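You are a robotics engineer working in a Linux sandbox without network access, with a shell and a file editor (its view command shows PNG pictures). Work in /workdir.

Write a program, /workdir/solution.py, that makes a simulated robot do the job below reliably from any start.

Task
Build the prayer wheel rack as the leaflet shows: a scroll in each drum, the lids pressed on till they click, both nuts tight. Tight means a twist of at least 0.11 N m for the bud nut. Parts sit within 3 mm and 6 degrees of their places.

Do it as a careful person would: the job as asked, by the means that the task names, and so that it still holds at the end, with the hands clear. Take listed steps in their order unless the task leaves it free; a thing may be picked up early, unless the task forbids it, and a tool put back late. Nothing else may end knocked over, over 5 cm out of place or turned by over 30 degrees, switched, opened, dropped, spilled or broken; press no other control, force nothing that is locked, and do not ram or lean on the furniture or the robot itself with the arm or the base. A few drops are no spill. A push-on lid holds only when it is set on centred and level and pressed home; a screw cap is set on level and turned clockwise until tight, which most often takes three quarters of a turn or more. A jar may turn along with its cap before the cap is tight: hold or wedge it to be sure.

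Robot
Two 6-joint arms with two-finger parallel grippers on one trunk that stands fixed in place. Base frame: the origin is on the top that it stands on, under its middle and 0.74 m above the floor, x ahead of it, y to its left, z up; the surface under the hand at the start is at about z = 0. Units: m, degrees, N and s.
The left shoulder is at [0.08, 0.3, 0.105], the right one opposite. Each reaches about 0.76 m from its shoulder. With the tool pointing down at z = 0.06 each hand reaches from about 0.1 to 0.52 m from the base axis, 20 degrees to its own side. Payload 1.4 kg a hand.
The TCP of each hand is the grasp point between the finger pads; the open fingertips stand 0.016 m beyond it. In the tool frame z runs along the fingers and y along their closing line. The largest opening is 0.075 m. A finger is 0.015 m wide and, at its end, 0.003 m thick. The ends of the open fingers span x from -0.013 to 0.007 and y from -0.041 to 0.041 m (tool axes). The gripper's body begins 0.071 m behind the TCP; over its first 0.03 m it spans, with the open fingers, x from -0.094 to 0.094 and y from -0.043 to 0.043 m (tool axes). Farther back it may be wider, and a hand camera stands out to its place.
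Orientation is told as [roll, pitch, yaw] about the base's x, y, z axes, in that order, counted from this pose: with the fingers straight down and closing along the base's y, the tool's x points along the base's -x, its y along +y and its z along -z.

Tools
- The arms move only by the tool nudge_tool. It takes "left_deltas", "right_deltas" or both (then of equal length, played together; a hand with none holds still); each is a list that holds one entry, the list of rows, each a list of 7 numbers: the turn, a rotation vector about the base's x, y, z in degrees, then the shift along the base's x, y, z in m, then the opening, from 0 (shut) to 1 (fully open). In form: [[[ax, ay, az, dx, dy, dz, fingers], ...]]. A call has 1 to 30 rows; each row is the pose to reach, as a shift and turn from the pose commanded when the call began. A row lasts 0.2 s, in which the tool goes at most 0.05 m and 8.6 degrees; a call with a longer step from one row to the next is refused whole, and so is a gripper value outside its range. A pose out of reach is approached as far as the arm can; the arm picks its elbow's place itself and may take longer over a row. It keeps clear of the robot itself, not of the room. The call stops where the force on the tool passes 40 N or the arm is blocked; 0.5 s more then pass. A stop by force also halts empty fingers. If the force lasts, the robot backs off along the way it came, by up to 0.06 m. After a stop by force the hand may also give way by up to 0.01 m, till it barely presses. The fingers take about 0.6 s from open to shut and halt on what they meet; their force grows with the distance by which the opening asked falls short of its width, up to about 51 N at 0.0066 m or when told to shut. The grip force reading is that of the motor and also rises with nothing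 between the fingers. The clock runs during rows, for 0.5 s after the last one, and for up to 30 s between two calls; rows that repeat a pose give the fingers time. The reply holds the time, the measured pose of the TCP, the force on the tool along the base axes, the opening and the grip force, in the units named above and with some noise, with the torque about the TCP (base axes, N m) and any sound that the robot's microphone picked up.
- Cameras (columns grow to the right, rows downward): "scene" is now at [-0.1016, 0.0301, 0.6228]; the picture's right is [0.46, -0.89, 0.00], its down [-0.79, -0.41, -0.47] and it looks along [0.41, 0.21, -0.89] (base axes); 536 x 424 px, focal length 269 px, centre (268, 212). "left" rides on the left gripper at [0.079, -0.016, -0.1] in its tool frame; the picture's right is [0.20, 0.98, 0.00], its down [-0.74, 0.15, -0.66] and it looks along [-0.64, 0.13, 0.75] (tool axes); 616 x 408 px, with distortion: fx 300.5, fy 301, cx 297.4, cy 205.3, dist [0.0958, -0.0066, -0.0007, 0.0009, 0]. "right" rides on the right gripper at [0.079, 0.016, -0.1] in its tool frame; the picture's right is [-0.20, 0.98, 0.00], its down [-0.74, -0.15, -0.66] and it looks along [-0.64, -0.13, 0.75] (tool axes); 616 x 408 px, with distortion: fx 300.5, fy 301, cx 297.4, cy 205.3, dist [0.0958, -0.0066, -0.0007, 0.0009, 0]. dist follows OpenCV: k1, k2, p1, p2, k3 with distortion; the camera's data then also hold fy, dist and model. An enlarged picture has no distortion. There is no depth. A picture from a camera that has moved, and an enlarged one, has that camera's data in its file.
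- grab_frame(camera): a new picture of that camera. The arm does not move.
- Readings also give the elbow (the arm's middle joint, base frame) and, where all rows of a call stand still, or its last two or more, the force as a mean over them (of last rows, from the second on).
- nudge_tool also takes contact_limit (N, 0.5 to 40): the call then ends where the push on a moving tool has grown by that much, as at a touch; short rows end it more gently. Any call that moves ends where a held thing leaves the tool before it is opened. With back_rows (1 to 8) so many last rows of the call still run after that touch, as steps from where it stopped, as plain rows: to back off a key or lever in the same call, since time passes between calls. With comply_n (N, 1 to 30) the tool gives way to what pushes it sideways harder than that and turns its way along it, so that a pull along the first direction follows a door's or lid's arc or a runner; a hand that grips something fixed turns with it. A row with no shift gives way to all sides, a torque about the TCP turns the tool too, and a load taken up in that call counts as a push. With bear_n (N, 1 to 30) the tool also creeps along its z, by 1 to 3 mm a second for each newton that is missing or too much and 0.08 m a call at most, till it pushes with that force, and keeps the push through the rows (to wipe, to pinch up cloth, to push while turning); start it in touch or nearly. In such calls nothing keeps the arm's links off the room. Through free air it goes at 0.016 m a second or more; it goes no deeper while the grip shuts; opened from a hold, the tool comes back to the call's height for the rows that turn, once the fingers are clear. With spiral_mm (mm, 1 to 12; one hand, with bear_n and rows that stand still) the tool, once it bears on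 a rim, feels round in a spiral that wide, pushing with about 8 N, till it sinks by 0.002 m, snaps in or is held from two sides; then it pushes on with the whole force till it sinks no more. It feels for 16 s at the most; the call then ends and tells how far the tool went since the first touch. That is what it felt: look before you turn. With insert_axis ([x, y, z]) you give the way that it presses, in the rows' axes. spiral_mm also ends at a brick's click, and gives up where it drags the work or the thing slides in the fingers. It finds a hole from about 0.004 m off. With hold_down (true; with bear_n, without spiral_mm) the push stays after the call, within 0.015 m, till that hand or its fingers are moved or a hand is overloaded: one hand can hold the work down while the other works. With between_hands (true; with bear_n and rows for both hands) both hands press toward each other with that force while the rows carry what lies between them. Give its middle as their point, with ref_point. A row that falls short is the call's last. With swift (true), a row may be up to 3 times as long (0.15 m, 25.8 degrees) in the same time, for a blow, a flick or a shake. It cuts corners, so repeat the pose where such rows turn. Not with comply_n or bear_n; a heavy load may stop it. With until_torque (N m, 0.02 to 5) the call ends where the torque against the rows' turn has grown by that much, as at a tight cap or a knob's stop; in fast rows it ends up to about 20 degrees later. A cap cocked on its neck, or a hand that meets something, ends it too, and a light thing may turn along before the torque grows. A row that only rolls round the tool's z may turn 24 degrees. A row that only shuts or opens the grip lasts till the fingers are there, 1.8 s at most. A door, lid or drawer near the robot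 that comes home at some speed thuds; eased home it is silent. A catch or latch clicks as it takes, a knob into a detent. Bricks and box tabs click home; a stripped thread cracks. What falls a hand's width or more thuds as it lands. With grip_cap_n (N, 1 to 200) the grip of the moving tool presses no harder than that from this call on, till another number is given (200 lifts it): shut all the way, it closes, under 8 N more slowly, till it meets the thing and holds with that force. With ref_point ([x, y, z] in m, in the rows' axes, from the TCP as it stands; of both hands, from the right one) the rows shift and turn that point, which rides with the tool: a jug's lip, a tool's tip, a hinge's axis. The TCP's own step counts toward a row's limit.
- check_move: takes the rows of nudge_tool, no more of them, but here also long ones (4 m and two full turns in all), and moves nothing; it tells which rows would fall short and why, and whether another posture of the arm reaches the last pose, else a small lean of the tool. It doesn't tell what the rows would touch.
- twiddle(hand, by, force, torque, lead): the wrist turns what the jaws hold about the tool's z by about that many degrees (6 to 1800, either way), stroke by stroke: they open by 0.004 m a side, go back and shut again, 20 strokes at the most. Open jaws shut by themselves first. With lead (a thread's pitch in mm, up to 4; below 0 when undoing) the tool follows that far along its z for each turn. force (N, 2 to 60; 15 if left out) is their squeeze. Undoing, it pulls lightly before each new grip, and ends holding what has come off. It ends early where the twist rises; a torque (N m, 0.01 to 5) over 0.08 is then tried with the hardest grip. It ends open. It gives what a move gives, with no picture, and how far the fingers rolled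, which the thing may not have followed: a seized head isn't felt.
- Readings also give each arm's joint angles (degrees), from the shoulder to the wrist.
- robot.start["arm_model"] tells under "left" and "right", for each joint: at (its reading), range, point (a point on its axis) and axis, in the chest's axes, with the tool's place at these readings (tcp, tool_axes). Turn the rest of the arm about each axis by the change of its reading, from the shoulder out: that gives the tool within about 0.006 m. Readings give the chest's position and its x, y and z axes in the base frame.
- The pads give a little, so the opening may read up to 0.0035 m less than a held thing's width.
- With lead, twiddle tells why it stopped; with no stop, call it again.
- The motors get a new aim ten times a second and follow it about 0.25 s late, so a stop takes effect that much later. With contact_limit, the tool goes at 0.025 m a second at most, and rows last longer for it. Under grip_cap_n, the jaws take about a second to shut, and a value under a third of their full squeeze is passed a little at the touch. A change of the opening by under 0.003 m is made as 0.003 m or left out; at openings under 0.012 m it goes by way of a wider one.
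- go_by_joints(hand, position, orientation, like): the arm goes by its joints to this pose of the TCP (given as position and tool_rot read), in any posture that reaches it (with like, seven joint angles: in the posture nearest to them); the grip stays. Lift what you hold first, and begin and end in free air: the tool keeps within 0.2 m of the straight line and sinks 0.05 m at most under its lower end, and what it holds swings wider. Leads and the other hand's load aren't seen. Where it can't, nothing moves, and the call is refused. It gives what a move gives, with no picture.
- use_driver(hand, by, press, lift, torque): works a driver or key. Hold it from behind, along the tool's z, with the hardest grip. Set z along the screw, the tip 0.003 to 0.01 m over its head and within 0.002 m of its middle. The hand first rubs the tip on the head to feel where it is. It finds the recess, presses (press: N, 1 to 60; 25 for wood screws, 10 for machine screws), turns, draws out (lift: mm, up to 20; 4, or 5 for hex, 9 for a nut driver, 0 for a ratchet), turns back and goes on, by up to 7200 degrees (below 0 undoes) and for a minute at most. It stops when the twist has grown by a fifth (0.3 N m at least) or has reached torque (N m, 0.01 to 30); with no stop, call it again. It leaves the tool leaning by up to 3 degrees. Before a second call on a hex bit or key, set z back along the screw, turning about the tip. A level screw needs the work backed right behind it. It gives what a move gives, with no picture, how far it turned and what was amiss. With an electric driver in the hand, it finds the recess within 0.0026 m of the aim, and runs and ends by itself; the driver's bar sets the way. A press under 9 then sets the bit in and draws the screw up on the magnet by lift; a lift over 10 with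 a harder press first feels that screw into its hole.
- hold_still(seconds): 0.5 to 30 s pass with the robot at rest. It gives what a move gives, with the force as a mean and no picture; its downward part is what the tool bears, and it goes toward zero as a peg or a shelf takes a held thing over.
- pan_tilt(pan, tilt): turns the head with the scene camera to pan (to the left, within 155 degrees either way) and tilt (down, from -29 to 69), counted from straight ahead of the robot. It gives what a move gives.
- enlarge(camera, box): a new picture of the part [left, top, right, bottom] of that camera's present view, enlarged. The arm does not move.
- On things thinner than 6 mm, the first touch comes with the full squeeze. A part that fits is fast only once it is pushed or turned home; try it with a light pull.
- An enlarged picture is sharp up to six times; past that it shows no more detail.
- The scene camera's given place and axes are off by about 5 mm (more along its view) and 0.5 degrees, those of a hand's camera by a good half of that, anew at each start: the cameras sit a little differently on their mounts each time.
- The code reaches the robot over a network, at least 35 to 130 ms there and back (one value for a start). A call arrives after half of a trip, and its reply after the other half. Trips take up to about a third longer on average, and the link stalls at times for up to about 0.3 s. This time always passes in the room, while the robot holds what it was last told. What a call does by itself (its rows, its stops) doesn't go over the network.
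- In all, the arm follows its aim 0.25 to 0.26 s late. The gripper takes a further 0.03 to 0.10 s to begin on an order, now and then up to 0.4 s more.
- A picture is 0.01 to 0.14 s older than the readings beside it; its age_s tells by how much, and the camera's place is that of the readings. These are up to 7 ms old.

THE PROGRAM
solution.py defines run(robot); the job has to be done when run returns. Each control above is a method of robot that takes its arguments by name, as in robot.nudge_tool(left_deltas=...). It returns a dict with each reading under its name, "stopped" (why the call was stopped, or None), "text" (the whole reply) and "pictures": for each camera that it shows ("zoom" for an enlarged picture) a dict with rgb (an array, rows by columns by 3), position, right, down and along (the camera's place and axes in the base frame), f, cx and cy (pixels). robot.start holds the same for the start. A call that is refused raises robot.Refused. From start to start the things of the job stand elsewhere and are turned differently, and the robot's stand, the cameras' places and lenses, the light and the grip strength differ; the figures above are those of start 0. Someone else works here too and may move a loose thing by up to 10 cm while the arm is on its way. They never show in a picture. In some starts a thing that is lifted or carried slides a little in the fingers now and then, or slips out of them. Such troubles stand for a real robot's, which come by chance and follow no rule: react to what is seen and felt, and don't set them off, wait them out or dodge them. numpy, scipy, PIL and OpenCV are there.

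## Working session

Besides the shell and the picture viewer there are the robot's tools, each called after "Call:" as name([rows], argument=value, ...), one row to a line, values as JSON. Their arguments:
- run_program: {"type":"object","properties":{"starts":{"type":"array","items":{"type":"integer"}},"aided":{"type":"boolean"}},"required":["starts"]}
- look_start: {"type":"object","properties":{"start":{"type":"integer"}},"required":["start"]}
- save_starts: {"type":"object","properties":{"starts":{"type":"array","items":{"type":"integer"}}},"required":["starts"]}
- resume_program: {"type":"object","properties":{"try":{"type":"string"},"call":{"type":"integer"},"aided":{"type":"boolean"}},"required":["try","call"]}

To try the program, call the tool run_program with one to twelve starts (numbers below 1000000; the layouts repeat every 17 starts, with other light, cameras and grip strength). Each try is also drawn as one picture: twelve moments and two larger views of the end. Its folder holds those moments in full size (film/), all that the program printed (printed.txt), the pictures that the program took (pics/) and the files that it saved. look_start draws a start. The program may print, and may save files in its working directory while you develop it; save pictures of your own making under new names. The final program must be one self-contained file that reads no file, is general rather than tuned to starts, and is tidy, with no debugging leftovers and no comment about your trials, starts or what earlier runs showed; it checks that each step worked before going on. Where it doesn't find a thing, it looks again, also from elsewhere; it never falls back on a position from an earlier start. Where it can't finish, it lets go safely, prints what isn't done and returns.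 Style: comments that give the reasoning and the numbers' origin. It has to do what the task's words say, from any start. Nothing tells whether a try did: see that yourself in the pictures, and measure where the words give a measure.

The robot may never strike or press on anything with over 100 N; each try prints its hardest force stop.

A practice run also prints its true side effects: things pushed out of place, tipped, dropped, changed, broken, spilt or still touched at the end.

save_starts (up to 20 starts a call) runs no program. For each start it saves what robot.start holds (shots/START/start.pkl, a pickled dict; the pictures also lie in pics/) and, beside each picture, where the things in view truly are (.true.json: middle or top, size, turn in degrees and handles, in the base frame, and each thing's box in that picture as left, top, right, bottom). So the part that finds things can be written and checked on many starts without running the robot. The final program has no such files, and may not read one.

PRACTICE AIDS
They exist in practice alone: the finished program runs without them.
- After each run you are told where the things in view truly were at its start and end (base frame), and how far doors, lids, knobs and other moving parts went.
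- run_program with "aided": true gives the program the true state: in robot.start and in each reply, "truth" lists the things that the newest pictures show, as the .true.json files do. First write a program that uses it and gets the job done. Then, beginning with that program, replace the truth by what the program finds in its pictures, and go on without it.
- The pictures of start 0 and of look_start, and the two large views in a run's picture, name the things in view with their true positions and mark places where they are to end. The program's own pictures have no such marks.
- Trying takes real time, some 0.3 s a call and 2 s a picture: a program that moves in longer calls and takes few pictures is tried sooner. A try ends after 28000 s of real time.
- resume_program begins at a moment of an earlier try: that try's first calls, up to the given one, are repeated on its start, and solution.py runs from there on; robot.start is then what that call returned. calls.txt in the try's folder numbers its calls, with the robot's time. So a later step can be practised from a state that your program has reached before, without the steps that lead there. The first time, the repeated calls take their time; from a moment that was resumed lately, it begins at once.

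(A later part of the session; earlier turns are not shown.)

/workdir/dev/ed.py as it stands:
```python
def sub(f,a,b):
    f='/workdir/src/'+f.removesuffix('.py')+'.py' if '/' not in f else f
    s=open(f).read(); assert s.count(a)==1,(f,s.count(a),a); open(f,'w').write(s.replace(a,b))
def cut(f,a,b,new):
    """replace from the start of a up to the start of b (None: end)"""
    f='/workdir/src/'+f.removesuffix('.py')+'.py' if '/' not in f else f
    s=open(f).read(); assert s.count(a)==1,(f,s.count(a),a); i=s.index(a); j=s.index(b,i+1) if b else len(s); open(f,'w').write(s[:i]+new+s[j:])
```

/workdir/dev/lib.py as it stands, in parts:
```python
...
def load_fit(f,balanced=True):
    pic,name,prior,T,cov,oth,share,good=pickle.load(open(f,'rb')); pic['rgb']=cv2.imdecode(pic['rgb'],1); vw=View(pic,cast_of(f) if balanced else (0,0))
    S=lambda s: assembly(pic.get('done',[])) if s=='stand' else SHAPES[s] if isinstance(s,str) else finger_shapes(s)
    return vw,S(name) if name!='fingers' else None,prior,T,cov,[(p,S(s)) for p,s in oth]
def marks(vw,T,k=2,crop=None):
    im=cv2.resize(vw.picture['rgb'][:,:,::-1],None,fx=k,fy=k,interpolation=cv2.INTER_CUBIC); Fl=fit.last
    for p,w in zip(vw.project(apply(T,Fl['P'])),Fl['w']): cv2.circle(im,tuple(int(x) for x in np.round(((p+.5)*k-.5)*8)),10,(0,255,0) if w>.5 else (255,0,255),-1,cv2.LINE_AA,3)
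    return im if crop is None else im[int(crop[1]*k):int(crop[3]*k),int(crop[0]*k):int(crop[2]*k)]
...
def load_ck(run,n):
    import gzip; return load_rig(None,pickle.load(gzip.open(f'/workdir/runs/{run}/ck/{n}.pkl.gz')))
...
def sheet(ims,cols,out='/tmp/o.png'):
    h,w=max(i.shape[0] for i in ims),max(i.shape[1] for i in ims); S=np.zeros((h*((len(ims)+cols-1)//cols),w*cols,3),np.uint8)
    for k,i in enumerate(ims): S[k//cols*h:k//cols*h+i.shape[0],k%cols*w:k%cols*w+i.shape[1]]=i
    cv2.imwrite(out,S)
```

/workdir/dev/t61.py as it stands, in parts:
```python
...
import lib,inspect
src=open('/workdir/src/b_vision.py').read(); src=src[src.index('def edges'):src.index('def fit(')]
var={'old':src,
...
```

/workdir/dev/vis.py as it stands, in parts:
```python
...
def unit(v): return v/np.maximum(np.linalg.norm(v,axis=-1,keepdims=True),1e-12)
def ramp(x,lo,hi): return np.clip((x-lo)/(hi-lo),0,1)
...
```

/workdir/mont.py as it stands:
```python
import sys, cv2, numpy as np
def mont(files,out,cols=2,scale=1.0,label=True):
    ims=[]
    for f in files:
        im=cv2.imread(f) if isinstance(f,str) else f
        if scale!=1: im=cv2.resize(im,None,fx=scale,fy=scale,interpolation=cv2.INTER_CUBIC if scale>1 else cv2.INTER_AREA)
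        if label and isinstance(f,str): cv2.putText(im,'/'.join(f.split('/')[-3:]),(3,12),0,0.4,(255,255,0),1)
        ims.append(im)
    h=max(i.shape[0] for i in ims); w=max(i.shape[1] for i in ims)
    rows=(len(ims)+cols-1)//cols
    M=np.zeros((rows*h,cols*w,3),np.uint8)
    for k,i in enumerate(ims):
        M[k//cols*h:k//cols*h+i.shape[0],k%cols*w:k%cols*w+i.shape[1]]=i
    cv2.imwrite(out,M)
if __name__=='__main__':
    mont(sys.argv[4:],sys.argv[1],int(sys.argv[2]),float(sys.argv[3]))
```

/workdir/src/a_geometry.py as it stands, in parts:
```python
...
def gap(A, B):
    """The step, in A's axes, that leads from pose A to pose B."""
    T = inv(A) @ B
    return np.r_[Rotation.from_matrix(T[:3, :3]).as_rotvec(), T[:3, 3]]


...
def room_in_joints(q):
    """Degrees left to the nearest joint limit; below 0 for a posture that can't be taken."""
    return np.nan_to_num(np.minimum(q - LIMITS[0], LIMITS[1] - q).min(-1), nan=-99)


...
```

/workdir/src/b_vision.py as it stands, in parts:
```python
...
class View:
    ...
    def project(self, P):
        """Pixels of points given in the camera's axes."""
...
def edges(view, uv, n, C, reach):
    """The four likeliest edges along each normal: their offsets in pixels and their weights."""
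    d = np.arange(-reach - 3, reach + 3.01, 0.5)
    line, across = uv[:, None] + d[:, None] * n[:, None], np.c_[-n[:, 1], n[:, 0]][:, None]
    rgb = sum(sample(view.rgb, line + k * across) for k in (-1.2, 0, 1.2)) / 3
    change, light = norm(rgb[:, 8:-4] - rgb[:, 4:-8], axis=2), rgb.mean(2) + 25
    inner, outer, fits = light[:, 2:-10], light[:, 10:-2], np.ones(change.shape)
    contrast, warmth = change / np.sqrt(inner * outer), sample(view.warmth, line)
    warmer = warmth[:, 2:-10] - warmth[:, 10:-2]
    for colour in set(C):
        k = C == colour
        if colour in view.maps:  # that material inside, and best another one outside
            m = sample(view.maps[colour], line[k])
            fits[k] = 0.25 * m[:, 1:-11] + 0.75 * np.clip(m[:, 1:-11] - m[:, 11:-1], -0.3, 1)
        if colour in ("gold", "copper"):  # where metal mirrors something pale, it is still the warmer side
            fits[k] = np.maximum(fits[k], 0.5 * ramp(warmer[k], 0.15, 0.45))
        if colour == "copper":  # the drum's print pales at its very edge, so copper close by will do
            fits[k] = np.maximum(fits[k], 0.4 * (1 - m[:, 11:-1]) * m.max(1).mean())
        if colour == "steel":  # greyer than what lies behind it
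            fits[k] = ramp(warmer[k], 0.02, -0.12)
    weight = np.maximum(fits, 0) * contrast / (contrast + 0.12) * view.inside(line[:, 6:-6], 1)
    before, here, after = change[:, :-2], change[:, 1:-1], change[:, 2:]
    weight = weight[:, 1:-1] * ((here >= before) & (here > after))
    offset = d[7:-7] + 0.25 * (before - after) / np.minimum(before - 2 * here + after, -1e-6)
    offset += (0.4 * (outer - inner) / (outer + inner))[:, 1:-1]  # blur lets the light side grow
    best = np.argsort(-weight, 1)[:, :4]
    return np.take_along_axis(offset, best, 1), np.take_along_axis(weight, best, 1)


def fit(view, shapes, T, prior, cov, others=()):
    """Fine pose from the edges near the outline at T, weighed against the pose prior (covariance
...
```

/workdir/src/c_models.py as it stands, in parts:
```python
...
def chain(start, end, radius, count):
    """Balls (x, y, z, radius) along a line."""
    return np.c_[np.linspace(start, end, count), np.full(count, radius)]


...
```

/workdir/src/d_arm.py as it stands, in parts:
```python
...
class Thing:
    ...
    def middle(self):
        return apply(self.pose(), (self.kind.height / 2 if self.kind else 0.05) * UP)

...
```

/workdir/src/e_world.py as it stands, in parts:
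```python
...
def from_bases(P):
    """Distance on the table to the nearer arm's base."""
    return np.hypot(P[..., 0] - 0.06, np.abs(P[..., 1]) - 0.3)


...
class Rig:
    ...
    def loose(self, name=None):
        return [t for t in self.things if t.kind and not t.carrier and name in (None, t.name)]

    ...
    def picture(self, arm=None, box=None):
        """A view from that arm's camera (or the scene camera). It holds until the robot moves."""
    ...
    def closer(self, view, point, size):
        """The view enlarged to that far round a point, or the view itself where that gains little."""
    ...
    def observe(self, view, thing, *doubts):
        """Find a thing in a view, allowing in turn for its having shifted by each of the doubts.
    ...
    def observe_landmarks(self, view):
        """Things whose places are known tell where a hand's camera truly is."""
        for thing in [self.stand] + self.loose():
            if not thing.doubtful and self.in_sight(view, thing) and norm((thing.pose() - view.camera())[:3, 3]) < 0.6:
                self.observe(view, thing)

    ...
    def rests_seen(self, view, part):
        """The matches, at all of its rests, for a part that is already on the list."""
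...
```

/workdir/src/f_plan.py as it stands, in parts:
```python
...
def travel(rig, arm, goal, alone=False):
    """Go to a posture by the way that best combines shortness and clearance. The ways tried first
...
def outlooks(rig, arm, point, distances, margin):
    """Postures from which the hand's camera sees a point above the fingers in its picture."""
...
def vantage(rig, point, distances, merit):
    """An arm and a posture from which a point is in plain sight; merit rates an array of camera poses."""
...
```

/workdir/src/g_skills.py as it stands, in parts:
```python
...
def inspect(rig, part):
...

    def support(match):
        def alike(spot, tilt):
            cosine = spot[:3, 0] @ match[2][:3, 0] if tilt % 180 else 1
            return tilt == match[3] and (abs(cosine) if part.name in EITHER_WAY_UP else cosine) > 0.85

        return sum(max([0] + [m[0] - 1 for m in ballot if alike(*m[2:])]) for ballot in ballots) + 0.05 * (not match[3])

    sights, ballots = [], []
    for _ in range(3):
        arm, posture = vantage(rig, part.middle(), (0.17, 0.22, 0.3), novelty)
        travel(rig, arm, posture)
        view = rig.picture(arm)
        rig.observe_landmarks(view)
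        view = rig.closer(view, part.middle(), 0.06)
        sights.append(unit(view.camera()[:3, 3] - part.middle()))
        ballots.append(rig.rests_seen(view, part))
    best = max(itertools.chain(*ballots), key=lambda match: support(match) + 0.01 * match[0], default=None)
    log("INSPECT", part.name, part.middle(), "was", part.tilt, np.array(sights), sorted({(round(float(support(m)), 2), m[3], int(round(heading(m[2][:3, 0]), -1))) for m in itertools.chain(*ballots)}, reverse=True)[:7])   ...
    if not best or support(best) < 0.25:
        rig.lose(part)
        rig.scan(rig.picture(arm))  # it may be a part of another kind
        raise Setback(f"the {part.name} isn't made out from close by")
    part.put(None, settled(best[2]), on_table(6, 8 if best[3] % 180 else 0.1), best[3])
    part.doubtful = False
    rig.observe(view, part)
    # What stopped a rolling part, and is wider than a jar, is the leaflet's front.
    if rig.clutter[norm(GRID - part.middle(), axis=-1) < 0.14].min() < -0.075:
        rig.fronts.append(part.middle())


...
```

```bash
cd /workdir; cat src/h_job.py; grep -n "def outlooks" -A45 src/f_plan.py
```

```text
# ---------------------------------------------------------------------------------------------
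# The job
# ---------------------------------------------------------------------------------------------

PATIENCE = 24  # moves spent on one part after which the job is given up
TROUBLES = Setback, ValueError, IndexError, cv2.error  # the others come from a view or a plan with nothing in it


def glance(rig, arm):
    """Take in what a hand's camera sees from where it is."""
    view = rig.picture(arm)
    rig.observe_landmarks(view)
    rig.scan(view)
    rig.note_table(view)


def explore(rig, names, glances):
    """As long as parts are missing, look with the hands' cameras where the table wasn't seen bare."""
    def near(points, reach):
        return np.exp(-(np.min([norm((GRID - point)[..., :2], axis=-1) for point in points], 0) / reach) ** 2)

    for arm in rig.arms:
        if any(map(rig.missing, names)) and not arm.load:
            glance(rig, arm)
    # Parts stand within some 0.2 m of one another, and one that fell is most likely close by.
    # Most of what looks like clutter is clutter, but a part may stand hidden behind it.
    worth = near([thing.middle() for thing in rig.things], 0.18)
    worth += sum(8 * near([point], 0.12) for name, point in rig.lost.items() if rig.missing(name))
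    worth *= (from_bases(GRID) < 0.78) * (0.15 + (rig.clutter > 0)) * (norm(GRID, axis=-1) > 0.05)
    for body in FEET + rig.things:
        worth[body.distance(GRID) < 0.015] = 0
    for _ in range(glances):
        if not any(map(rig.missing, names)):
            break
        unseen = cv2.GaussianBlur(worth * ~rig.searched, (0, 0), 2)
        cells = np.unravel_index(np.argsort(-unseen, None)[:400], unseen.shape)
        point = GRID[cells][0]
        worth *= 1 - 0.9 * near([point], 0.06)
        log("explore", point, unseen.max(), [n for n in names if rig.missing(n)])  #DEV
        with contextlib.suppress(Setback):
            arm, posture = vantage(rig, point + 0.01 * UP, (0.22, 0.3, 0.42, 0.56),
                                   lambda cameras: coverage(cameras, GRID[cells]) @ unseen[cells] / unseen[cells].sum())
            travel(rig, arm, posture)
            worth[cells] *= 1 - 0.6 * (coverage(arm.pose() @ arm.lens, GRID[cells]) > 0)
            glance(rig, arm)


def look_on_stand(rig, kind):
    """A part that fell over its spindle or stud, and isn't on the table, may have dropped onto it.
    The rail may also have stayed on the studs' tops, with both of its ends or with one."""
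    high = kind.tip - kind.seat
    perches = [shift(z=high * (a + b) / 2) @ turn(1, np.degrees(high * (a - b) / (np.ptp(STUDS) * MM)))
               for a, b in itertools.product(range(1 + (kind.name == "rail")), repeat=2)]
    for place in rig.open_places(kind.name) if kind.name in rig.lost else ():
        top = apply(seat_of(rig, kind, place), (kind.height + 0.02) * UP)
        if not rig.missing(kind.name) or norm((top - rig.lost[kind.name])[:2]) > 0.03:
            continue
        arm, posture = vantage(rig, top, (0.22, 0.3), lambda cameras: coverage(cameras, top[None])[:, 0])
        travel(rig, arm, posture)
        part, shares = Thing(rig.belief, kind.name, np.eye(4), on_table(1)), []
        view = rig.closer(look(rig, arm, rig.stand), top - 0.02 * UP, part.size)
        doubt = PERCHED if kind.name == "rail" else spread((1, 1, 0.1), (0.5, 0.5, 2))
        for perch in perches:
            part.put(rig.stand, shift(place * MM, 0, kind.rest) @ perch, doubt)
            shares.append(rig.seek(view, part)[0])
        part.put(rig.stand, shift(place * MM, 0, kind.rest) @ perches[np.argmax(shares)], doubt)
        if rig.observe(view, part):
            part.place = place
            rig.things.append(part)
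            if kind.name in ("bush", "drum", "scroll") and height_left(rig, part) < 3 * MM:
                rig.finish(part)


def calibrate(rig, arm):
    """Learn an arm's errors by looking at the stand from three postures, at first from well clear."""
    visited = []
    for margin in (0.07, 0.05, 0.04):
        Q = outlooks(rig, arm, rig.stand.middle(), (0.26, 0.33, 0.42, 0.52), margin)
        if len(Q):
            novelty = np.min([norm(Q - q, axis=1) for q in visited], 0) if visited else -norm(Q - tucked(arm, 0), axis=1)
            visited.append(Q[np.argmax(np.minimum(novelty, 70) - 0.1 * norm(Q - arm.q, axis=1))])
            with contextlib.suppress(Setback):
                travel(rig, arm, visited[-1])
                rig.observe(rig.picture(arm), rig.stand, *ON_TABLE)
            report(rig, arm)  #DEV


def prepare(rig):
    """Draw the arms in, turn them out of the scene camera's way as far as walls allow, and find the things."""
    for arm in rig.arms[::-1]:
        rig.observe_fingers(rig.picture(arm))
        start = arm.pose()
        with contextlib.suppress(Setback):
            arm.swing([arm.posture(lifted(arm, shift(*-0.08 * (start[:3, 3] - base_of(arm.hand))) @ start, 0.05)),
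                       tucked(arm, arm.q[0])])
        rig.note_table(rig.overview(60 * SIDE[arm.hand]))
    for outward in (60, 0, 30):
        if not rig.stand:
            for arm in rig.arms:
                Q = np.array([tucked(arm, angle * SIDE[arm.hand]) for angle in np.linspace(outward, 0, 5)])
                with contextlib.suppress(Setback):
                    arm.swing([Q[np.minimum(room(rig, arm, Q, OPEN), 0.015).argmax()]])
            rig.survey()
    if not rig.stand:
        raise Setback("the stand wasn't found")
    for arm in rig.arms:
        calibrate(rig, arm)
        view = rig.overview(60 * SIDE[arm.hand])  # with the arm over here, what it hid comes into view
        rig.scan(view)
        rig.note_table(view)
        with contextlib.suppress(Setback):
            park(rig, arm)
    explore(rig, KINDS, 4)


def out_of_reach(rig, kind, setbacks):
    """A part that should be raked in now. The rail is the rake, so the nuts are seen to before it goes on.
    What a hand can just about get at is raked too, but taken as it is at every third try."""
    parts = rig.loose("nut" if kind.name == "rail" else kind.name) if rig.open_places("rail") else []
    far = [part for part in parts if from_bases(part.middle()) > HANDY + 0.02 and (9 if setbacks % 3 < 2 else np.inf)
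           <= (9 if part.tilt else hold_costs(rig, part, part.pose())[0].min())]
    return far[0] if far and (kind.name == "rail" or far == parts) else None


def advance(rig, kind, setbacks):
    """Do the next thing that brings a part of this kind nearer to being fast in its place."""
    places, far = rig.open_places(kind.name), out_of_reach(rig, kind, setbacks)
    holder = next((arm for arm in rig.arms if arm.load), None)
    doubtful = [part for part in rig.loose(kind.name) if part.doubtful]
    fallen = [part for part in rig.loose(kind.name) if part.tilt]
    if holder and setbacks % 2 and holder.load.kind is kind and not (far and kind.name == "rail"):
        put_on(rig, holder, places)
    elif holder:  # a second try didn't help, so the part is taken anew
        set_down(rig, holder, free_spots(rig, holder.load))
    elif rig.seated(kind.name):
        (tighten if kind.name == "nut" else reseat)(rig, rig.seated(kind.name)[0])
    elif far and rig.loose("rail"):
        rake(rig, far)
    elif doubtful:
        inspect(rig, doubtful[0])
    elif fallen:
        arm, *how, spots = choose_turn(rig, fallen[0])
        take(rig, arm, *how)
        set_down(rig, arm, spots)
    elif rig.loose(kind.name):
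        k, arm, *how, spot = choose(rig, rig.loose(kind.name), [giving(rig, kind, place) for place in places])
        take(rig, arm, *how)
        if spot is None:
            put_on(rig, arm, [places[k]])
        else:
            set_down(rig, arm, [spot])
    else:
        raise Setback(f"no {kind.name} is to be found")


def back_off(rig, arm):
    """Lift a hand clear of whatever it was at. It keeps its load, unless that is on the stand."""
    if arm.aim is not None:
        arm.shunned, arm.aim = arm.shunned + [arm.aim], None
    if arm.load and arm.load.place is not None:
        with contextlib.suppress(Setback):  # if it isn't home, it stays on the list
            leave(rig, arm)
    if arm.load:
        try:
            check_grip(arm, arm.load.kind)
        except Setback:
            rig.lose(arm.load, fell=True)
            arm.load = None
    if not arm.load and arm.opening == 0:
        arm.set_fingers(arm.width + 0.012)
    low = carried(arm.pose(), hand_balls(arm.hand, arm.width))[:, 2].min()
    low = min(low, *carried(arm.pose(), burden(arm))[:, 2]) if arm.load else low
    if low < 0.15:  # the stand with its nuts is that high
        rise(arm, 0.16 - low)
        arm.lose_track()
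    try:
        park(rig, arm)
    except Setback:  # the other arm may have to make way first
        park(rig, rig.other(arm), arm.balls(every=10))
        park(rig, arm)


def lower_first(rig):
    """The hand that was at work has to leave first, for the other one may be making room for it."""
    return sorted(rig.arms, key=lambda arm: tip_height(arm.pose()))


def recover(rig, kind):
    """Clear the hands out of the way and look at everything again."""
    for arm in lower_first(rig):
        back_off(rig, arm)
    rig.searched[:] = False
    rig.survey()
    explore(rig, [kind.name], 3)
    look_on_stand(rig, kind)
    explore(rig, [kind.name], 5)


def build(rig):
    """Put the parts on kind by kind. Whatever goes wrong, the answer is to back off and look again."""
    for kind in KINDS.values():
        while rig.open_places(kind.name):
            done, setbacks, troubled = len(rig.done), 0, False
            for _ in range(PATIENCE):
                try:
                    if troubled:
                        recover(rig, kind)
                    troubled = False
                    checkpoint(rig, kind.name)  #DEV
                    if len(rig.done) == done:
                        advance(rig, kind, setbacks)
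                except TROUBLES as trouble:
                    log("SETBACK", trouble, "" if isinstance(trouble, Setback) else crash())  #DEV
                    print(f"{kind.name}: {trouble}")
                    setbacks, troubled = setbacks + 1, True
                if len(rig.done) > done and not troubled:
                    break
            else:
                return


def stow(rig):
    """Leave both hands empty and clear of the work."""
    for arm in lower_first(rig):
        for _ in range(3):
            with contextlib.suppress(*TROUBLES):
                back_off(rig, arm)
            if arm.load:
                with contextlib.suppress(*TROUBLES):
                    set_down(rig, arm, free_spots(rig, arm.load))
            elif tip_height(arm.pose()) > 0.17:
                break


def run(robot):
    rig = Rig(robot)
    try:
        prepare(rig)
    except TROUBLES as trouble:
        log("SETBACK", trouble, crash())  #DEV
        print(f"at the start: {trouble}")
    report(rig)  #DEV
    if rig.stand:
        build(rig)
        stow(rig)
    undone = [f"{len(rig.open_places(name))} x {name}" for name in KINDS if rig.open_places(name)]
    print("Not done: " + ", ".join(undone) if undone else "The rack is built.")
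    log("FINISHED", undone, "real %.0f cpu %.0f" % (_time.time() - DEV.t0, _time.process_time()))  #DEV
480:def outlooks(rig, arm, point, distances, margin):
481-    """Postures from which the hand's camera sees a point above the fingers in its picture."""
482-    aims = [apply(arm.lens, d * unit(np.array([0, -0.3, 1]))) for d in distances]
483-    poses = np.array([shift(*point) @ pointing(YAWS, tilt) @ shift(*-aim)
484-                      for tilt in range(-30, 50, 10) for aim in aims]).reshape(-1, 4, 4)
485-    Q = arm.posture(poses)
486-    Q = Q[(room_in_joints(Q) > 5) & (np.abs(Q[:, 4]) < 45) & (np.abs(Q[:, 0]) < 110)]
487-    clear = room(rig, arm, Q, OPEN)
488-    return Q[clear > np.clip(0.75 * clear.max(initial=0), 0.02, margin)]
489-
490-
491-def vantage(rig, point, distances, merit):
492-    """An arm and a posture from which a point is in plain sight; merit rates an array of camera poses."""
493-    options = []
494-    for arm in rig.arms:
495-        Q = outlooks(rig, arm, point, distances, 0.04) if not arm.load else []
496-        if len(Q):
497-            cost = 0.1 * posture_cost(Q) + 0.2 * blindness(rig, arm, Q, np.tile(point, (len(Q), 1)), None)
498-            cost += 0.15 * (point[1] * SIDE[arm.hand] < 0) - merit(forward(arm.hand, arm.true(Q)) @ arm.lens)
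499-            options.append((cost.min(), arm, Q[cost.argmin()]))
500-    if not options:
501-        raise Setback("no hand can look there")
502-    return min(options, key=lambda option: option[0])[1:]
503-
504-
505-def coverage(cameras, points):
506-    """How well each camera pose shows each point: above the fingers, and steeply, as less is then hidden."""
507-    x, y, depth = np.moveaxis(apply(inv(cameras), points), -1, 0)
508-    shown = (np.abs(x) < 0.9 * depth) & (np.abs(y / depth + 0.3) < 0.3) & (depth < 0.6)
509-    return shown * unit(cameras[..., None, :3, 3] - points)[..., 2] ** 2
```

```bash
cd /workdir; ls runs/047_start1012/fits | grep -E "^02(5|6)" | head -30; cat dev/lib.py; ./sg 047_start1012 255 320 | cut -c1-200 | head -70
```

```text
0251.jpg
0251_bush_65.pkl
0251_bush_66.pkl
0251_bush_67.pkl
0251_stand_69.pkl
0252.jpg
0252_bush_68.pkl
0256.jpg
0256_bush_71.pkl
0256_stand_70.pkl
0257.jpg
0257_bush_72.pkl
0265.jpg
0265_bush_73.pkl
0265_bush_74.pkl
0265_bush_75.pkl
import glob,os,sys,pickle,json,time
sys.path[:0]=['/workdir','/workdir/dev']
for _f in sorted(glob.glob('/workdir/src/*.py')): exec(compile(open(_f).read(),_f,'exec'))
exec(open('/workdir/dev/hooks.py').read())
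from mont import mont
from scipy.spatial import cKDTree
np.set_printoptions(linewidth=220,precision=3,suppress=True)
def adjoint(T):
    R,t=T[:3,:3],T[:3,3]; A=np.zeros((6,6)); A[:3,:3]=A[3:,3:]=R; A[3:,:3]=np.cross(t,R.T).T; return A
def camcov(T,rot,mm):
    A=adjoint(inv(T)); return A@spread(rot,mm)@A.T
def draw(view,shapes,T,others=(),k=2,im=None,col=(0,255,0),gamma=1):
    if im is None: im=cv2.resize((255*(cv2.cvtColor(view.picture['rgb'],cv2.COLOR_RGB2BGR)/255.)**gamma).astype(np.uint8),None,fx=k,fy=k,interpolation=cv2.INTER_CUBIC)
    P,M,C=outline(shapes,T,others); uv,n,g,ok=in_pixels(view,T,P,M)
    for p in uv[ok]: cv2.circle(im,tuple(int(x) for x in np.round(((p+.5)*k-.5)*8)),7,col,-1,cv2.LINE_AA,3)
    return im
def refine(make,dims,free,obs,iters=6,minshare=0.35,prior=0.05):
    """obs: list of [view,T,cov,T0,others]"""
    dims=dict(dims)
    for it in range(iters):
        A=np.eye(len(free))*prior; b=np.zeros(len(free)); shares=[]; rs=[]; sw=[]
        for o in obs:
            v,T,cov,T0,others=o[:5]; S=make(**dims)
            T,c,sh,n=fit(v,S,T,T0,cov,others); F=fit.last; o[1]=T; shares.append(sh)
            if sh<minshare: continue
            P0,M0,_=outline(S,T,others); D=[]; g=norm(F['J'][:,3:6],axis=1); sw.append(F['swell'])
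            for k in free:
                d=dict(dims); d[k]+=0.01; P1,M1,_=outline(make(**d),T,others)
                j=cKDTree(np.c_[P1,M1*0.003]).query(np.c_[F['P'],F['M']*0.003])[1]
                D.append(np.clip(((P1[j]-F['P'])*F['M']).sum(1)/0.01,-0.002,0.002)*g)
            D=np.array(D).T; w=F['w']/(2*F['sigma'])**2; J=F['J']; W=np.pad(inv(cov),(0,1))+np.diag([0]*6+[0.3**-2]); H=J.T@(J*w[:,None])+W; B=J.T@(D*w[:,None])
            A+=D.T@(D*w[:,None])-B.T@np.linalg.solve(H,B); b+=D.T@(w*F['res'])-B.T@np.linalg.solve(H,J.T@(w*F['res'])-W@np.r_[gap(T0,T),F['swell']]); rs.append(np.sqrt((w*F['res']**2).sum()/w.sum()))
        x=np.linalg.solve(A,b)
        for k,dx in zip(free,x): dims[k]+=float(np.clip(dx,-1.5,1.5))
        if it in(0,iters-1): print(it,'share %.2f/%.2f rms %.3f swell %.2f+-%.2f'%(np.median(shares),min(shares),np.median(rs),np.mean(sw),np.std(sw)),{k:round(dims[k],2) for k in free})
    print('sd',np.round(np.sqrt(np.diag(inv(A))),2))
    return dims
def read_pose(r,h):
    T=shift(*r[h+'_position']); T[:3,:3]=Rotation.from_euler('xyz',r[h+'_tool_rot'],degrees=True).as_matrix(); return T@DOWN
import functools
@functools.cache
def _casts(run):
    hands={l.split()[0]:l.split()[4] for l in open(f'/workdir/runs/{run}/log.txt') if l.split()[2:3]==['fit']}
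    return hands,{c:colour_cast(load_pic(run,'000_'+c)) for c in('scene','left','right')}
def cast_of(f):
    hands,casts=_casts(f.split('/')[-3]); return casts[hands[str(int(os.path.basename(f)[:4]))]]
def load_fit(f,balanced=True):
    pic,name,prior,T,cov,oth,share,good=pickle.load(open(f,'rb')); pic['rgb']=cv2.imdecode(pic['rgb'],1); vw=View(pic,cast_of(f) if balanced else (0,0))
    S=lambda s: assembly(pic.get('done',[])) if s=='stand' else SHAPES[s] if isinstance(s,str) else finger_shapes(s)
    return vw,S(name) if name!='fingers' else None,prior,T,cov,[(p,S(s)) for p,s in oth]
def marks(vw,T,k=2,crop=None):
    im=cv2.resize(vw.picture['rgb'][:,:,::-1],None,fx=k,fy=k,interpolation=cv2.INTER_CUBIC); Fl=fit.last
    for p,w in zip(vw.project(apply(T,Fl['P'])),Fl['w']): cv2.circle(im,tuple(int(x) for x in np.round(((p+.5)*k-.5)*8)),10,(0,255,0) if w>.5 else (255,0,255),-1,cv2.LINE_AA,3)
    return im if crop is None else im[int(crop[1]*k):int(crop[3]*k),int(crop[0]*k):int(crop[2]*k)]
def load_pic(run,name):
    j=json.load(open(f'/workdir/runs/{run}/pics/{name}.json')); j['rgb']=cv2.imread(f'/workdir/runs/{run}/pics/{name}.png')[:,:,::-1].copy(); return j
def load_ck(run,n):
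    import gzip; return load_rig(None,pickle.load(gzip.open(f'/workdir/runs/{run}/ck/{n}.pkl.gz')))
def pic_names(run):
    L=[l.split() for l in open(f'/workdir/runs/{run}/calls.txt')]
    pics=sorted(glob.glob(f'/workdir/runs/{run}/pics/*.png'),key=lambda f:int(os.path.basename(f).split('_')[0]))[3:]
    return dict(zip([int(l[0]) for l in L if len(l)>3 and l[3] in('grab_frame','enlarge')],[os.path.basename(p)[:-4] for p in pics]))
def sheet(ims,cols,out='/tmp/o.png'):
    h,w=max(i.shape[0] for i in ims),max(i.shape[1] for i in ims); S=np.zeros((h*((len(ims)+cols-1)//cols),w*cols,3),np.uint8)
    for k,i in enumerate(ims): S[k//cols*h:k//cols*h+i.shape[0],k%cols*w:k%cols*w+i.shape[1]]=i
    cv2.imwrite(out,S)
 257 183.2 SEATED bush 76 True [76.19 -0.01 26.03]
 257 183.2 ERR bush view 0.1 lat -0.1 up -0.5 dist 142 | z -0.5 true [397. 177. 31.]
 259 186.5 PLAN bush [-0.0033 0.3791 0. ] left grasp 3 facing 174 lean 0 cost 4.01 None
 265 196.8 fit bush left BAD share 0.34 n 81 maha 1.6 d [-0.04 0.06 -0.27 -2.5 -2.06 1.32] sd [0.65 0.4 1.83] f 300 swell 0.18
 265 196.8 fit bush left BAD share 0.34 n 81 maha 0.7 d [0.03 -0.03 -0.31 -2.61 -2.13 0.99] sd [0.66 0.41 1.87] f 300 swell 0.19
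 265 196.8 fit bush left BAD share 0.34 n 81 maha 0.2 d [0.07 -0.1 -0.71 -2.7 -2.18 0.73] sd [0.67 0.42 1.89] f 300 swell 0.19
 265 196.8 SETBACK the bush isn't seen where it was 
 268 200.7 TEXT go_by_joints 
 311 214.7 SETBACK no hand can look there 
```

```bash
cd /workdir; cat > /tmp/t.py <<'E'
exec(open('/workdir/dev/lib.py').read())
vw,S,prior,T,cov,oth=load_fit('/workdir/runs/047_start1012/fits/0265_bush_74.pkl')
T2,c,sh,n=fit(vw,S,T,prior,cov,oth); print(sh,n)
uv=vw.project(T2[:3,3]); print(uv, T2[:3,3])
crop=(uv[0]-45,uv[1]-45,uv[0]+45,uv[1]+45)
a=marks(vw,T2,6,crop)
g=cv2.resize((vw.maps['gold']*255).astype(np.uint8),None,fx=6,fy=6)[int(crop[1]*6):int(crop[3]*6),int(crop[0]*6):int(crop[2]*6)]
sheet([a,cv2.cvtColor(g,cv2.COLOR_GRAY2BGR),vw.picture['rgb'][:,:,::-1]],3)
E
OMP_NUM_THREADS=1 python /tmp/t.py
```

```text
0.3301423157661792 81
[344.93  92.05] [ 0.028 -0.065  0.177]
```

View /tmp/o.png

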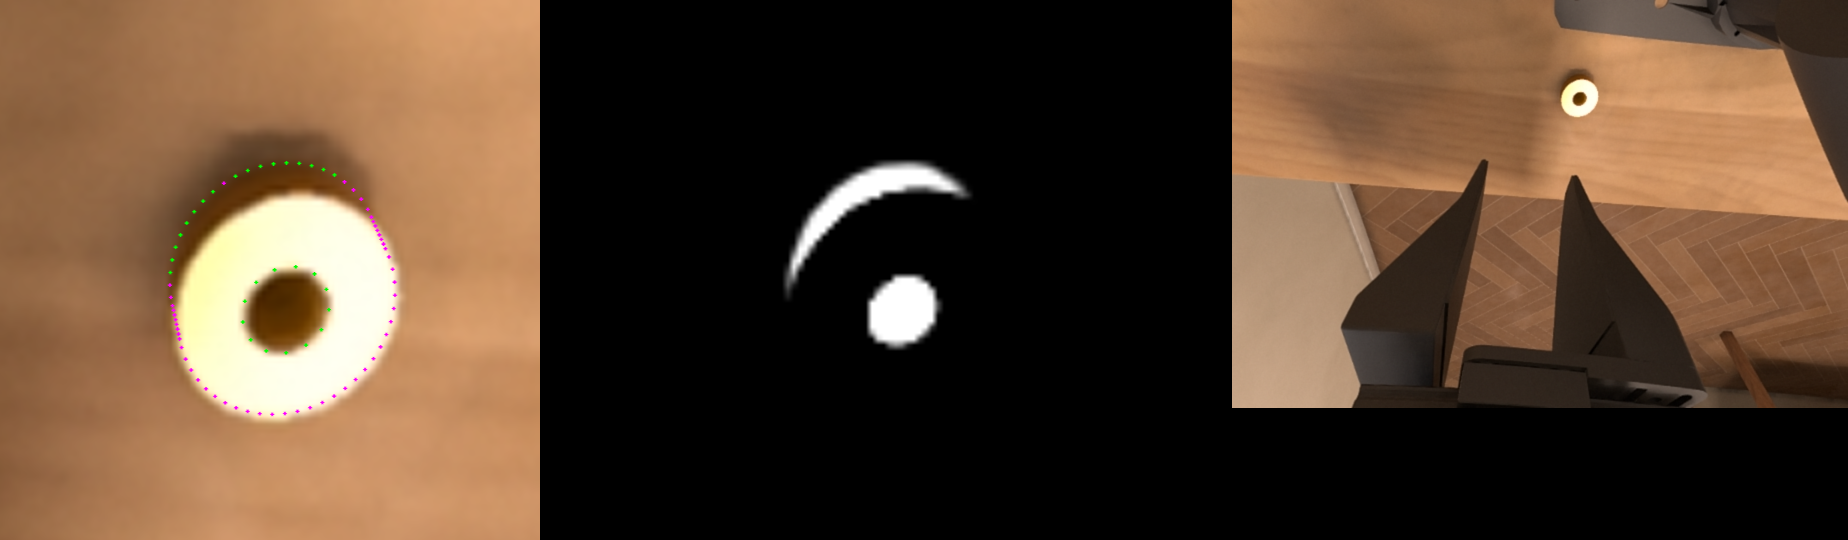

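```bash
cd /workdir; cat > /tmp/e.py <<'E'
import sys; sys.path.insert(0,'/workdir/dev')
from ed import *
sub('b_vision','''        if colour == "copper":  # the drum's print''','''        if colour == "gold":  # a flat top that mirrors the lamp is burnt out to white
            glare = ramp(rgb[k, :, 1], 225, 245)
            fits[k] = np.maximum(fits[k], 0.6 * (glare[:, 1:-11] - (glare + m)[:, 11:-1]))
        if colour == "copper":  # the drum's print''')
sub('f_plan','''    Q = Q[(room_in_joints(Q) > 5) & (np.abs(Q[:, 4]) < 45) & (np.abs(Q[:, 0]) < 110)]
''','''    known = (np.abs(Q[:, 0]) < 110) | (from_bases(poses[:, :3, 3]) < 0.2)  # no camera has seen far behind the arms
    Q = Q[(room_in_joints(Q) > 5) & (np.abs(Q[:, 4]) < 45) & known]
''')
sub('g_skills','''    sights, ballots = [], []
''','''    sights, ballots, part.doubtful = [], [], False  # if no hand can look there, it is taken as it seemed
''')
sub('g_skills','''    part.doubtful = False
    rig.observe(view, part)
''','''    rig.observe(view, part)
''')
E
python /tmp/e.py; cat > /tmp/t.py <<'E'
exec(open('/workdir/dev/lib.py').read())
for k in (73,74):
    vw,S,prior,T,cov,oth=load_fit(f'/workdir/runs/047_start1012/fits/0265_bush_{k}.pkl')
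    T2,c,sh,n=fit(vw,S,prior,prior,cov,oth); print(sh,n,gap(prior,T2)*1000)
rig=load_ck('047_start1012',311)
part=rig.loose('bush')[0]; print(part.middle())
for arm in rig.arms:
    Q=outlooks(rig,arm,part.middle(),(0.17,0.22,0.3),0.04); print(arm.hand,len(Q), Q[:3])
E
OMP_NUM_THREADS=1 python /tmp/t.py
```

```text
0.7608067767130743 81 [-0.977  1.463 -3.209 -2.53  -2.114  1.561]
0.7714385432606603 81 [ 0.296 -0.188 -3.828 -2.607 -2.158  1.307]
[-0.004  0.379  0.004]
left 2 [[140.627 -16.379 125.471  79.992  -2.096  13.693]
 [135.563 -29.786 130.769  78.489   0.504  18.979]]
right 0 []
```

```bash
cd /workdir; cat > /tmp/e.py <<'E'
import sys; sys.path.insert(0,'/workdir/dev')
from ed import *
cut('g_skills','''    sights, ballots, part.doubtful = [], [], False''','''    best = max(itertools.chain(*ballots)''','''    sights, ballots = [], []
    try:
        for _ in range(3):
            arm, posture = vantage(rig, part.middle(), (0.17, 0.22, 0.3), novelty)
            travel(rig, arm, posture)
            view = rig.picture(arm)
            rig.observe_landmarks(view)
            view = rig.closer(view, part.middle(), 0.06)
            sights.append(unit(view.camera()[:3, 3] - part.middle()))
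            ballots.append(rig.rests_seen(view, part))
    finally:  # where no hand can look, it has to be taken for what it seemed
        part.doubtful = False
''')
E
python /tmp/e.py; sed -n 34,72p src/g_skills.py | cut -c1-150; cat src/f_plan.py | sed -n 1,260p
```

```text
def inspect(rig, part):
    """See from three sides which way up a part is, for from one side several rests can look alike."""
    def novelty(cameras):  # best from other sides than before, and from about half way up
        rays = unit(cameras[:, :3, 3] - part.middle())
        return -np.max([rays @ ray for ray in sights] + [0.5 * np.abs(rays[:, 2] - 0.7)], 0)

    def support(match):
        def alike(spot, tilt):
            cosine = spot[:3, 0] @ match[2][:3, 0] if tilt % 180 else 1
            return tilt == match[3] and (abs(cosine) if part.name in EITHER_WAY_UP else cosine) > 0.85

        return sum(max([0] + [m[0] - 1 for m in ballot if alike(*m[2:])]) for ballot in ballots) + 0.05 * (not match[3])

    sights, ballots = [], []
    try:
        for _ in range(3):
            arm, posture = vantage(rig, part.middle(), (0.17, 0.22, 0.3), novelty)
            travel(rig, arm, posture)
            view = rig.picture(arm)
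            rig.observe_landmarks(view)
            view = rig.closer(view, part.middle(), 0.06)
            sights.append(unit(view.camera()[:3, 3] - part.middle()))
            ballots.append(rig.rests_seen(view, part))
    finally:  # where no hand can look, it has to be taken for what it seemed
        part.doubtful = False
    best = max(itertools.chain(*ballots), key=lambda match: support(match) + 0.01 * match[0], default=None)
    log("INSPECT", part.name, part.middle(), "was", part.tilt, np.array(sights), sorted({(round(float(support(m)), 2), m[3], int(round(heading(m[2][:3
    if not best or support(best) < 0.25:
        rig.lose(part)
        rig.scan(rig.picture(arm))  # it may be a part of another kind
        raise Setback(f"the {part.name} isn't made out from close by")
    part.put(None, settled(best[2]), on_table(6, 8 if best[3] % 180 else 0.1), best[3])
    rig.observe(view, part)
    # What stopped a rolling part, and is wider than a jar, is the leaflet's front.
    if rig.clutter[norm(GRID - part.middle(), axis=-1) < 0.14].min() < -0.075:
        rig.fronts.append(part.middle())




# ---------------------------------------------------------------------------------------------
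# Planning: which arm takes a part at which angle, and by which way it gets there
# ---------------------------------------------------------------------------------------------

YAWS = np.arange(0, 360, 12)
TILTS = (-36, -24, -12, 0, 10, 20, 30, 40, 48, 55)
SLANTS, SWINGS = np.arange(-180, 180, 6), np.arange(-54, 61, 6)  # fingers to a fallen part's axis, to the plumb
DROPS = np.array([0, 4, 8, 12, 16, 20, 24, 28, 33, 40]) * MM
RELAY = 3.0  # what it costs to set a part down on the way, on the scale of the other costs
HOP = 8 * MM  # how far the hand rises between the strokes on a nut, and about how far the nut sinks in all
HANDY = 0.62  # m from an arm's base; from some 0.67 on, the hand can't get down to a low part


def apart(A, B):
    """For each set of balls in A, its least clearance from the balls B."""
    d = norm(A[..., :, None, :3] - B[..., None, :, :3], axis=-1) - A[..., :, None, 3] - B[..., None, :, 3]
    return d.min((-1, -2))


def from_body(hand, Q, balls):
    """For each posture, the clearance of forearm and hand (balls in tool axes) from the robot itself."""
    limbs, balls = link_balls(hand, Q), carried(forward(hand, Q), balls)
    both = np.concatenate([balls, limbs[:, 6:]], 1)
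    feet = np.min([foot.distance(both[..., :3]) for foot in FEET], 0) - both[..., 3]
    return np.min([feet.min(1), apart(both, FIXED_BALLS), apart(balls, limbs[:, :5])], 0)


def allowed(hand, Q, width):
    """The clearance from itself as the robot judges it: by its readings, and with 11 mm more round
    the fingers and the gripper's body."""
    balls = hand_balls(hand, width)[::-2]
    balls[:, 3] += 0.011 * (balls[:, 2] > -0.1)
    # A wrist over the base's axis would leave open which way the base joint turns.
    wrist = apply(turn(2, -Q[:, 0]), links(hand, Q)[3][:, None, :3, 3] - base_of(hand))[:, 0, 0]
    return np.minimum(from_body(hand, Q, balls), wrist - 0.02)


def from_things(rig, balls, arm, skip):
    """For each set of balls, its clearance from the table and from what stands on it."""
    P, r = balls[..., :3], balls[..., 3]
    d = np.minimum(rig.from_clutter(P), P[..., 2] + 0.012 * (r < 3.5 * MM)) - r  # tips may skim the table
    for thing in rig.things:
        if thing is not skip and thing.carrier is not arm:
            pose = thing.pose()
            near = (norm(P - pose[:3, 3], axis=-1) - r < thing.size + 0.05) & (P[..., 2] - r < pose[2, 3] + 0.18)
            d[near] = np.minimum(d[near], thing.distance(P[near]) - r[near])
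    return d.min(-1)


def room(rig, arm, Q, width, load=None, skip=None, present=False):
    """For each posture, the least clearance of arm, hand and load (balls in tool axes) from all else.
    The other arm counts as it stands at present, or else by the column that it can't get out of the way."""
    if not 0 < len(Q) <= 200:  # in batches, to keep the arrays small
        batches = [room(rig, arm, Q[i:i + 200], width, load, skip, present) for i in range(0, len(Q), 200)]
        return np.concatenate([[]] + batches)
    true, balls = arm.true(Q), hand_balls(arm.hand, width)
    balls = balls if load is None else np.vstack([balls, load])
    tool = forward(arm.hand, true)
    both = np.concatenate([link_balls(arm.hand, true), carried(tool, balls)], 1)
    least = np.min([from_things(rig, both[:, 6:], arm, skip), allowed(arm.hand, Q, width),
                    from_body(arm.hand, true, balls[::-2]) + 4 * MM]
                   + [3 * MM * (norm(Q - bump, axis=1) - 10) for bump in arm.bumps], 0)
    base = base_of(rig.other(arm).hand)
    other = rig.other(arm).balls(every=10) if present else chain(base + 0.04 * UP, base + 0.3 * UP, 0.045, 6)
    other = other[norm(other[:, None, None, :3] - both[:, 5::40, :3], axis=-1).min((1, 2)) < 0.35]
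    return np.minimum(least, apart(both, other) - 0.02) if len(other) else least  # both arms' places are unsure


def burden(arm):
    """The balls of an arm's load in tool axes, if it has one."""
    return carried(arm.load.local(), part_balls(arm.load.name)) if arm.load else None


def lifted(arm, T, height):
    """Poses that far above T (either may be an array). Where the arm can't keep the orientation up
    there, with a few degrees and millimetres to spare, the tool leans outward. Close to the arm's
    own base it also moves outward, once the fingers are clear, or the camera would meet the arm."""
    height, away = np.asarray(height)[..., None], (T[..., :3, 3] - base_of(arm.hand)) * [1, 1, 0]
    out, about = T + 0 * height[..., None], turn(2, heading(away))
    out[..., :3, 3] += height * UP + unit(away) * np.clip(height - 0.03, 0, 0.03) * ramp(norm(away, axis=-1)[..., None], 0.14, 0.11)
    for lean in (4, 8, 14, 22, 32):
        Q = arm.posture(out)
        short = (room_in_joints(Q) < 3) | (spare_reach(Q) < 3 * MM)
        if not short.any():
            break
        out[..., :3, :3] = np.where(short[..., None, None], about @ turn(1, -lean) @ inv(about) @ T, out)[..., :3, :3]
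    return out


def tip_height(T):
    """How high the fingertips' lowest corner is with the tool at T (or at each of an array of poses)."""
    z, back, front = FINGER[0][:3]
    return apply(T, np.array([[back, 0, z], [front, 0, z]]) * MM)[..., 2].min(-1)


def grasp(tilt, low, pad, along=0.0):
    """The tool's pose in an upright part's axes, the tips' lowest corner at the height low."""
    R = pointing(0, tilt)
    return shift(along - apply(R, pad)[0], 0, low - tip_height(R)) @ R


def grasps(kind):
    """The ways to hold a kind of part, and their costs: 20 degrees of tilt set the pads plumb."""
    if kind in ENDWISE.values():
        alongs = np.tile([0, -0.2, 0.2], 2)  # as shares of its diameter
        holds = [grasp(18, kind.low, kind.pad, along * KINDS[kind.name].width) for along in alongs]
        return inv(lying(kind.name, 90)) @ turn(2, np.repeat([90, -90], 3)) @ holds, 3 * np.abs(alongs)
    # At the two steepest tilts the rail's end would stand right before the camera.
    tilts, alongs = (TILTS[:-2], (0, -0.03, 0.03)) if kind.name == "rail" else (TILTS, (0,))
    found = [(grasp(tilt, kind.low, kind.pad, along), ((tilt - 18) / 35) ** 2 + 30 * abs(along))
             for tilt in tilts for along in alongs]
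    # Far out, the camera under the hand meets the table. It does so later if the very tips take
    # a tall part at its top.
    if kind.height > 0.03:
        found += [(grasp(tilt, kind.height - 0.011, np.array([0, 0, 0.012])), 3.0) for tilt in (55, 59, 63)]
    return tuple(map(np.array, zip(*found)))


def headings(kind):
    return turn(2, (0, 180) if kind.name == "rail" else YAWS)


def seatings(kind):
    """How a part may be turned as it goes on. At the studs' height the wrist can't always point
    straight down, so the rail may lean sideways; half way on, its holes' play allows 12 degrees."""
    return (headings(kind)[:, None] @ turn(0, (0, -4, 4, -8, 8) if kind.name == "rail" else (0,))).reshape(-1, 4, 4)


def open_width(kind):
    return kind.width + 0.018  # the hand is lined up to about 4 mm before it comes down


def posture_cost(Q):
    """Far from the joints' limits, with a straight wrist and with reach to spare is best, so that
    a part that sits a little off can still be lined up. Infinite where out of reach."""
    margin = room_in_joints(Q)
    cost = 2.5 * np.exp(-np.maximum(margin, 0) / 7) + 3 * np.exp(-spare_reach(Q) / 0.012)
    return np.where(margin > 2, cost + (Q[..., 4] / 50) ** 2 + (Q[..., 5] / 130) ** 2, np.inf)


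def pose_cost(arm, poses):
    """The postures for these poses, and their cost. What is like a pose that has failed costs more."""
    Q = arm.posture(poses)
    cost = posture_cost(Q)
    for T in arm.shunned:
        turned = 3 - (poses[:, :3, :3] * T[:3, :3]).sum((1, 2))  # about the angle squared
        cost += 2.5 * np.exp(-turned / 0.2 - (norm(poses[:, :2, 3] - T[:2, 3], axis=1) / 0.06) ** 2)
    return Q, cost


def tightness(clearance):
    return np.where(clearance > 0, 3 * np.exp(-np.maximum(clearance, 0) / 0.005), np.inf)


def blindness(rig, arm, Q, points, skip):
    """A cost for each posture in which something stands between the camera and its point."""
    eyes = (forward(arm.hand, arm.true(Q)) @ arm.lens)[:, :3, 3]
    sight = points[:, None] + (eyes - points)[:, None] * np.linspace(0.15, 0.9, 12)[:, None]
    return 2.5 * ramp(from_things(rig, np.pad(sight, ((0, 0), (0, 0), (0, 1))), arm, skip), 0.008, -0.003)


def table_costs(rig, arm, kind, poses, skip=None):
    """What it costs to come down to each of these tool poses on the table with open fingers."""
    flat = poses.reshape(-1, 4, 4)
    Q, cost = pose_cost(arm, flat)
    fine = np.flatnonzero(np.isfinite(cost))
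    top = arm.posture(lifted(arm, flat[fine], 0.06))
    fine, top = fine[room_in_joints(top) > 2], top[room_in_joints(top) > 2]
    total, both = np.full(len(flat), np.inf), (Q[fine], top)
    clear = np.minimum(*(room(rig, arm, q, open_width(kind), skip=skip) for q in both))
    blind = np.maximum(*(blindness(rig, arm, q, apply(flat[fine], kind.pad[None])[:, 0], skip) for q in both))
    total[fine] = cost[fine] + tightness(clear) + blind + 0.7 * np.maximum(1 - tip_height(flat[fine]) / MM, 0)
    return total.reshape(poses.shape[:-2])


def seat_costs(rig, arm, kind, poses, skip=None):
    """For tool poses that hold a part on its seat: the cost, and how far above the seat the hand has
    to let go. Only bush, drum and scroll may slide the rest of the way."""
    flat, rise = poses.reshape(-1, 4, 4), kind.tip - kind.seat
    cost = pose_cost(arm, shift(z=rise + 0.008) @ flat)[1] + 6 * np.abs(flat[:, 2, 1])  # level is best
    total, drop = np.full(len(flat), np.inf), np.zeros(len(flat))
    for height in DROPS if kind.name in ("bush", "drum", "scroll") else DROPS[:1]:
        fine = np.flatnonzero(cost + 60 * height < total)
        Q = arm.posture(shift(z=height + (kind.rest - kind.seat) / 2) @ flat[fine])
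        fine, Q = fine[room_in_joints(Q) > 2], Q[room_in_joints(Q) > 2]
        here = cost[fine] + 60 * height + 0.5 * tightness(room(rig, arm, Q, kind.width + 0.007, skip=skip) - MM)
        if kind.name == "lid" and len(Q):  # the commands that press it home have to be allowed too
            Q = Q + arm.bearing(Q, kind.pad, PRESSES[-1])
            here += 3 * ramp(np.minimum(allowed(arm.hand, Q, kind.width) / MM, 3 * room_in_joints(Q)), 12, -12)
        drop[fine[here < total[fine]]] = height
        total[fine] = np.minimum(total[fine], here)
    return total.reshape(poses.shape[:-2]), drop.reshape(poses.shape[:-2])


def free_spots(rig, part, clear_of=None):
    """Poses on bare table between the arms where a part can be set down to be taken anew."""
    known = np.array([t.pose()[:2, 3] for t in rig.things] + [base_of(hand)[:2] for hand in SIDE], np.float32)
    hull, outline_balls, found = cv2.convexHull(known), part_balls(part.name), []
    bare = cv2.erode(cv2.morphologyEx(rig.bare.astype(np.uint8), cv2.MORPH_CLOSE, disc(4)), disc(3))
    yaws = range(0, 180, 30) if part.name == "rail" else (0,)
    for x, y, yaw in itertools.product(np.arange(0.12, 0.44, 0.03), np.arange(-0.24, 0.25, 0.03), yaws):
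        T = shift(x, y) @ turn(2, yaw)
        P = apply(T, outline_balls[:, :3])
        if cv2.pointPolygonTest(hull, (x, y), True) > -0.05 and sample(bare, (P[:, 1::-1] - GRID[0, 0, 1::-1]) / CELL).all():
            found.append((T, P))
    P = np.array([P for _, P in found]).reshape(len(found), -1, 3)
    gaps = [t.distance(P).min(1) - 0.05 * (t is clear_of) for t in rig.things if t is not part]
    gaps += [s.distance(P).min(1) for s in FEET] + [rig.from_clutter(P).min(1)]
    score = np.minimum(np.min(gaps, 0), 0.06) - 0.1 * np.array([abs(T[1, 3]) + abs(T[0, 3] - 0.25) for T, _ in found])
    spots = []
    for i in np.argsort(-score):
        if np.min(gaps, 0)[i] > 0.02 and all(norm(found[i][0] - T) > 0.07 for T in spots) and len(spots) < 8:
            spots.append(found[i][0])
    return spots


def seat_of(rig, kind, place):
    return rig.stand.pose() @ shift(place * MM, 0, kind.seat)


def height_left(rig, part):
    """How far above its seat a part on the stand is."""
    return (part.pose() - seat_of(rig, part.kind, part.place))[2, 3]


def hold_costs(rig, part, pose):
    """By arm and hold: what it costs to take a part from this pose on the table, and with which
    facing. In a tight corner finer steps are tried, and a sideways lean, which the pads square out."""
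    holds, liking = grasps(part.kind)
    facings, extra = headings(part.kind), 0.0
    for _ in range(1 + (part.name in ROUND)):
        poses = pose @ facings @ holds[:, None]
        costs = np.array([table_costs(rig, arm, part.kind, poses, part) for arm in rig.arms]) + liking[:, None] + extra
        best = costs.min(2), facings[costs.argmin(2)]
        if costs.min() < 2.5:
            break
        leans, pivot = np.repeat([0, -6, 6], 60), shift(z=part.kind.low)
        facings, extra = turn(2, np.arange(180) * 6) @ pivot @ turn(0, leans) @ inv(pivot), np.abs(leans) / 6
    return best


def clearings(rig, part, cost, reckon):
    """Ways to move a loose neighbour without which a part's cost, as reckon() gives it, would be so
    much less that this pays. Each is given as for cheapest."""
    for other in rig.loose() if cost > RELAY + 1 else ():
        if other is not part and not other.tilt and other.distance(part.middle()) < 0.13:
            rig.things.remove(other)
            without = reckon()
            rig.things.append(other)
            if without + RELAY < cost:
                take, facing = hold_costs(rig, other, other.pose())
                return [(take + hold_costs(rig, other, spot)[0], facing, other, spot)
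                        for spot in free_spots(rig, other, clear_of=part)]
    return []


def cheapest(rig, options):
    """Of options (costs by arm and hold, facings, part, spot) the best, as (arm, part, hold, facing, spot)."""
```

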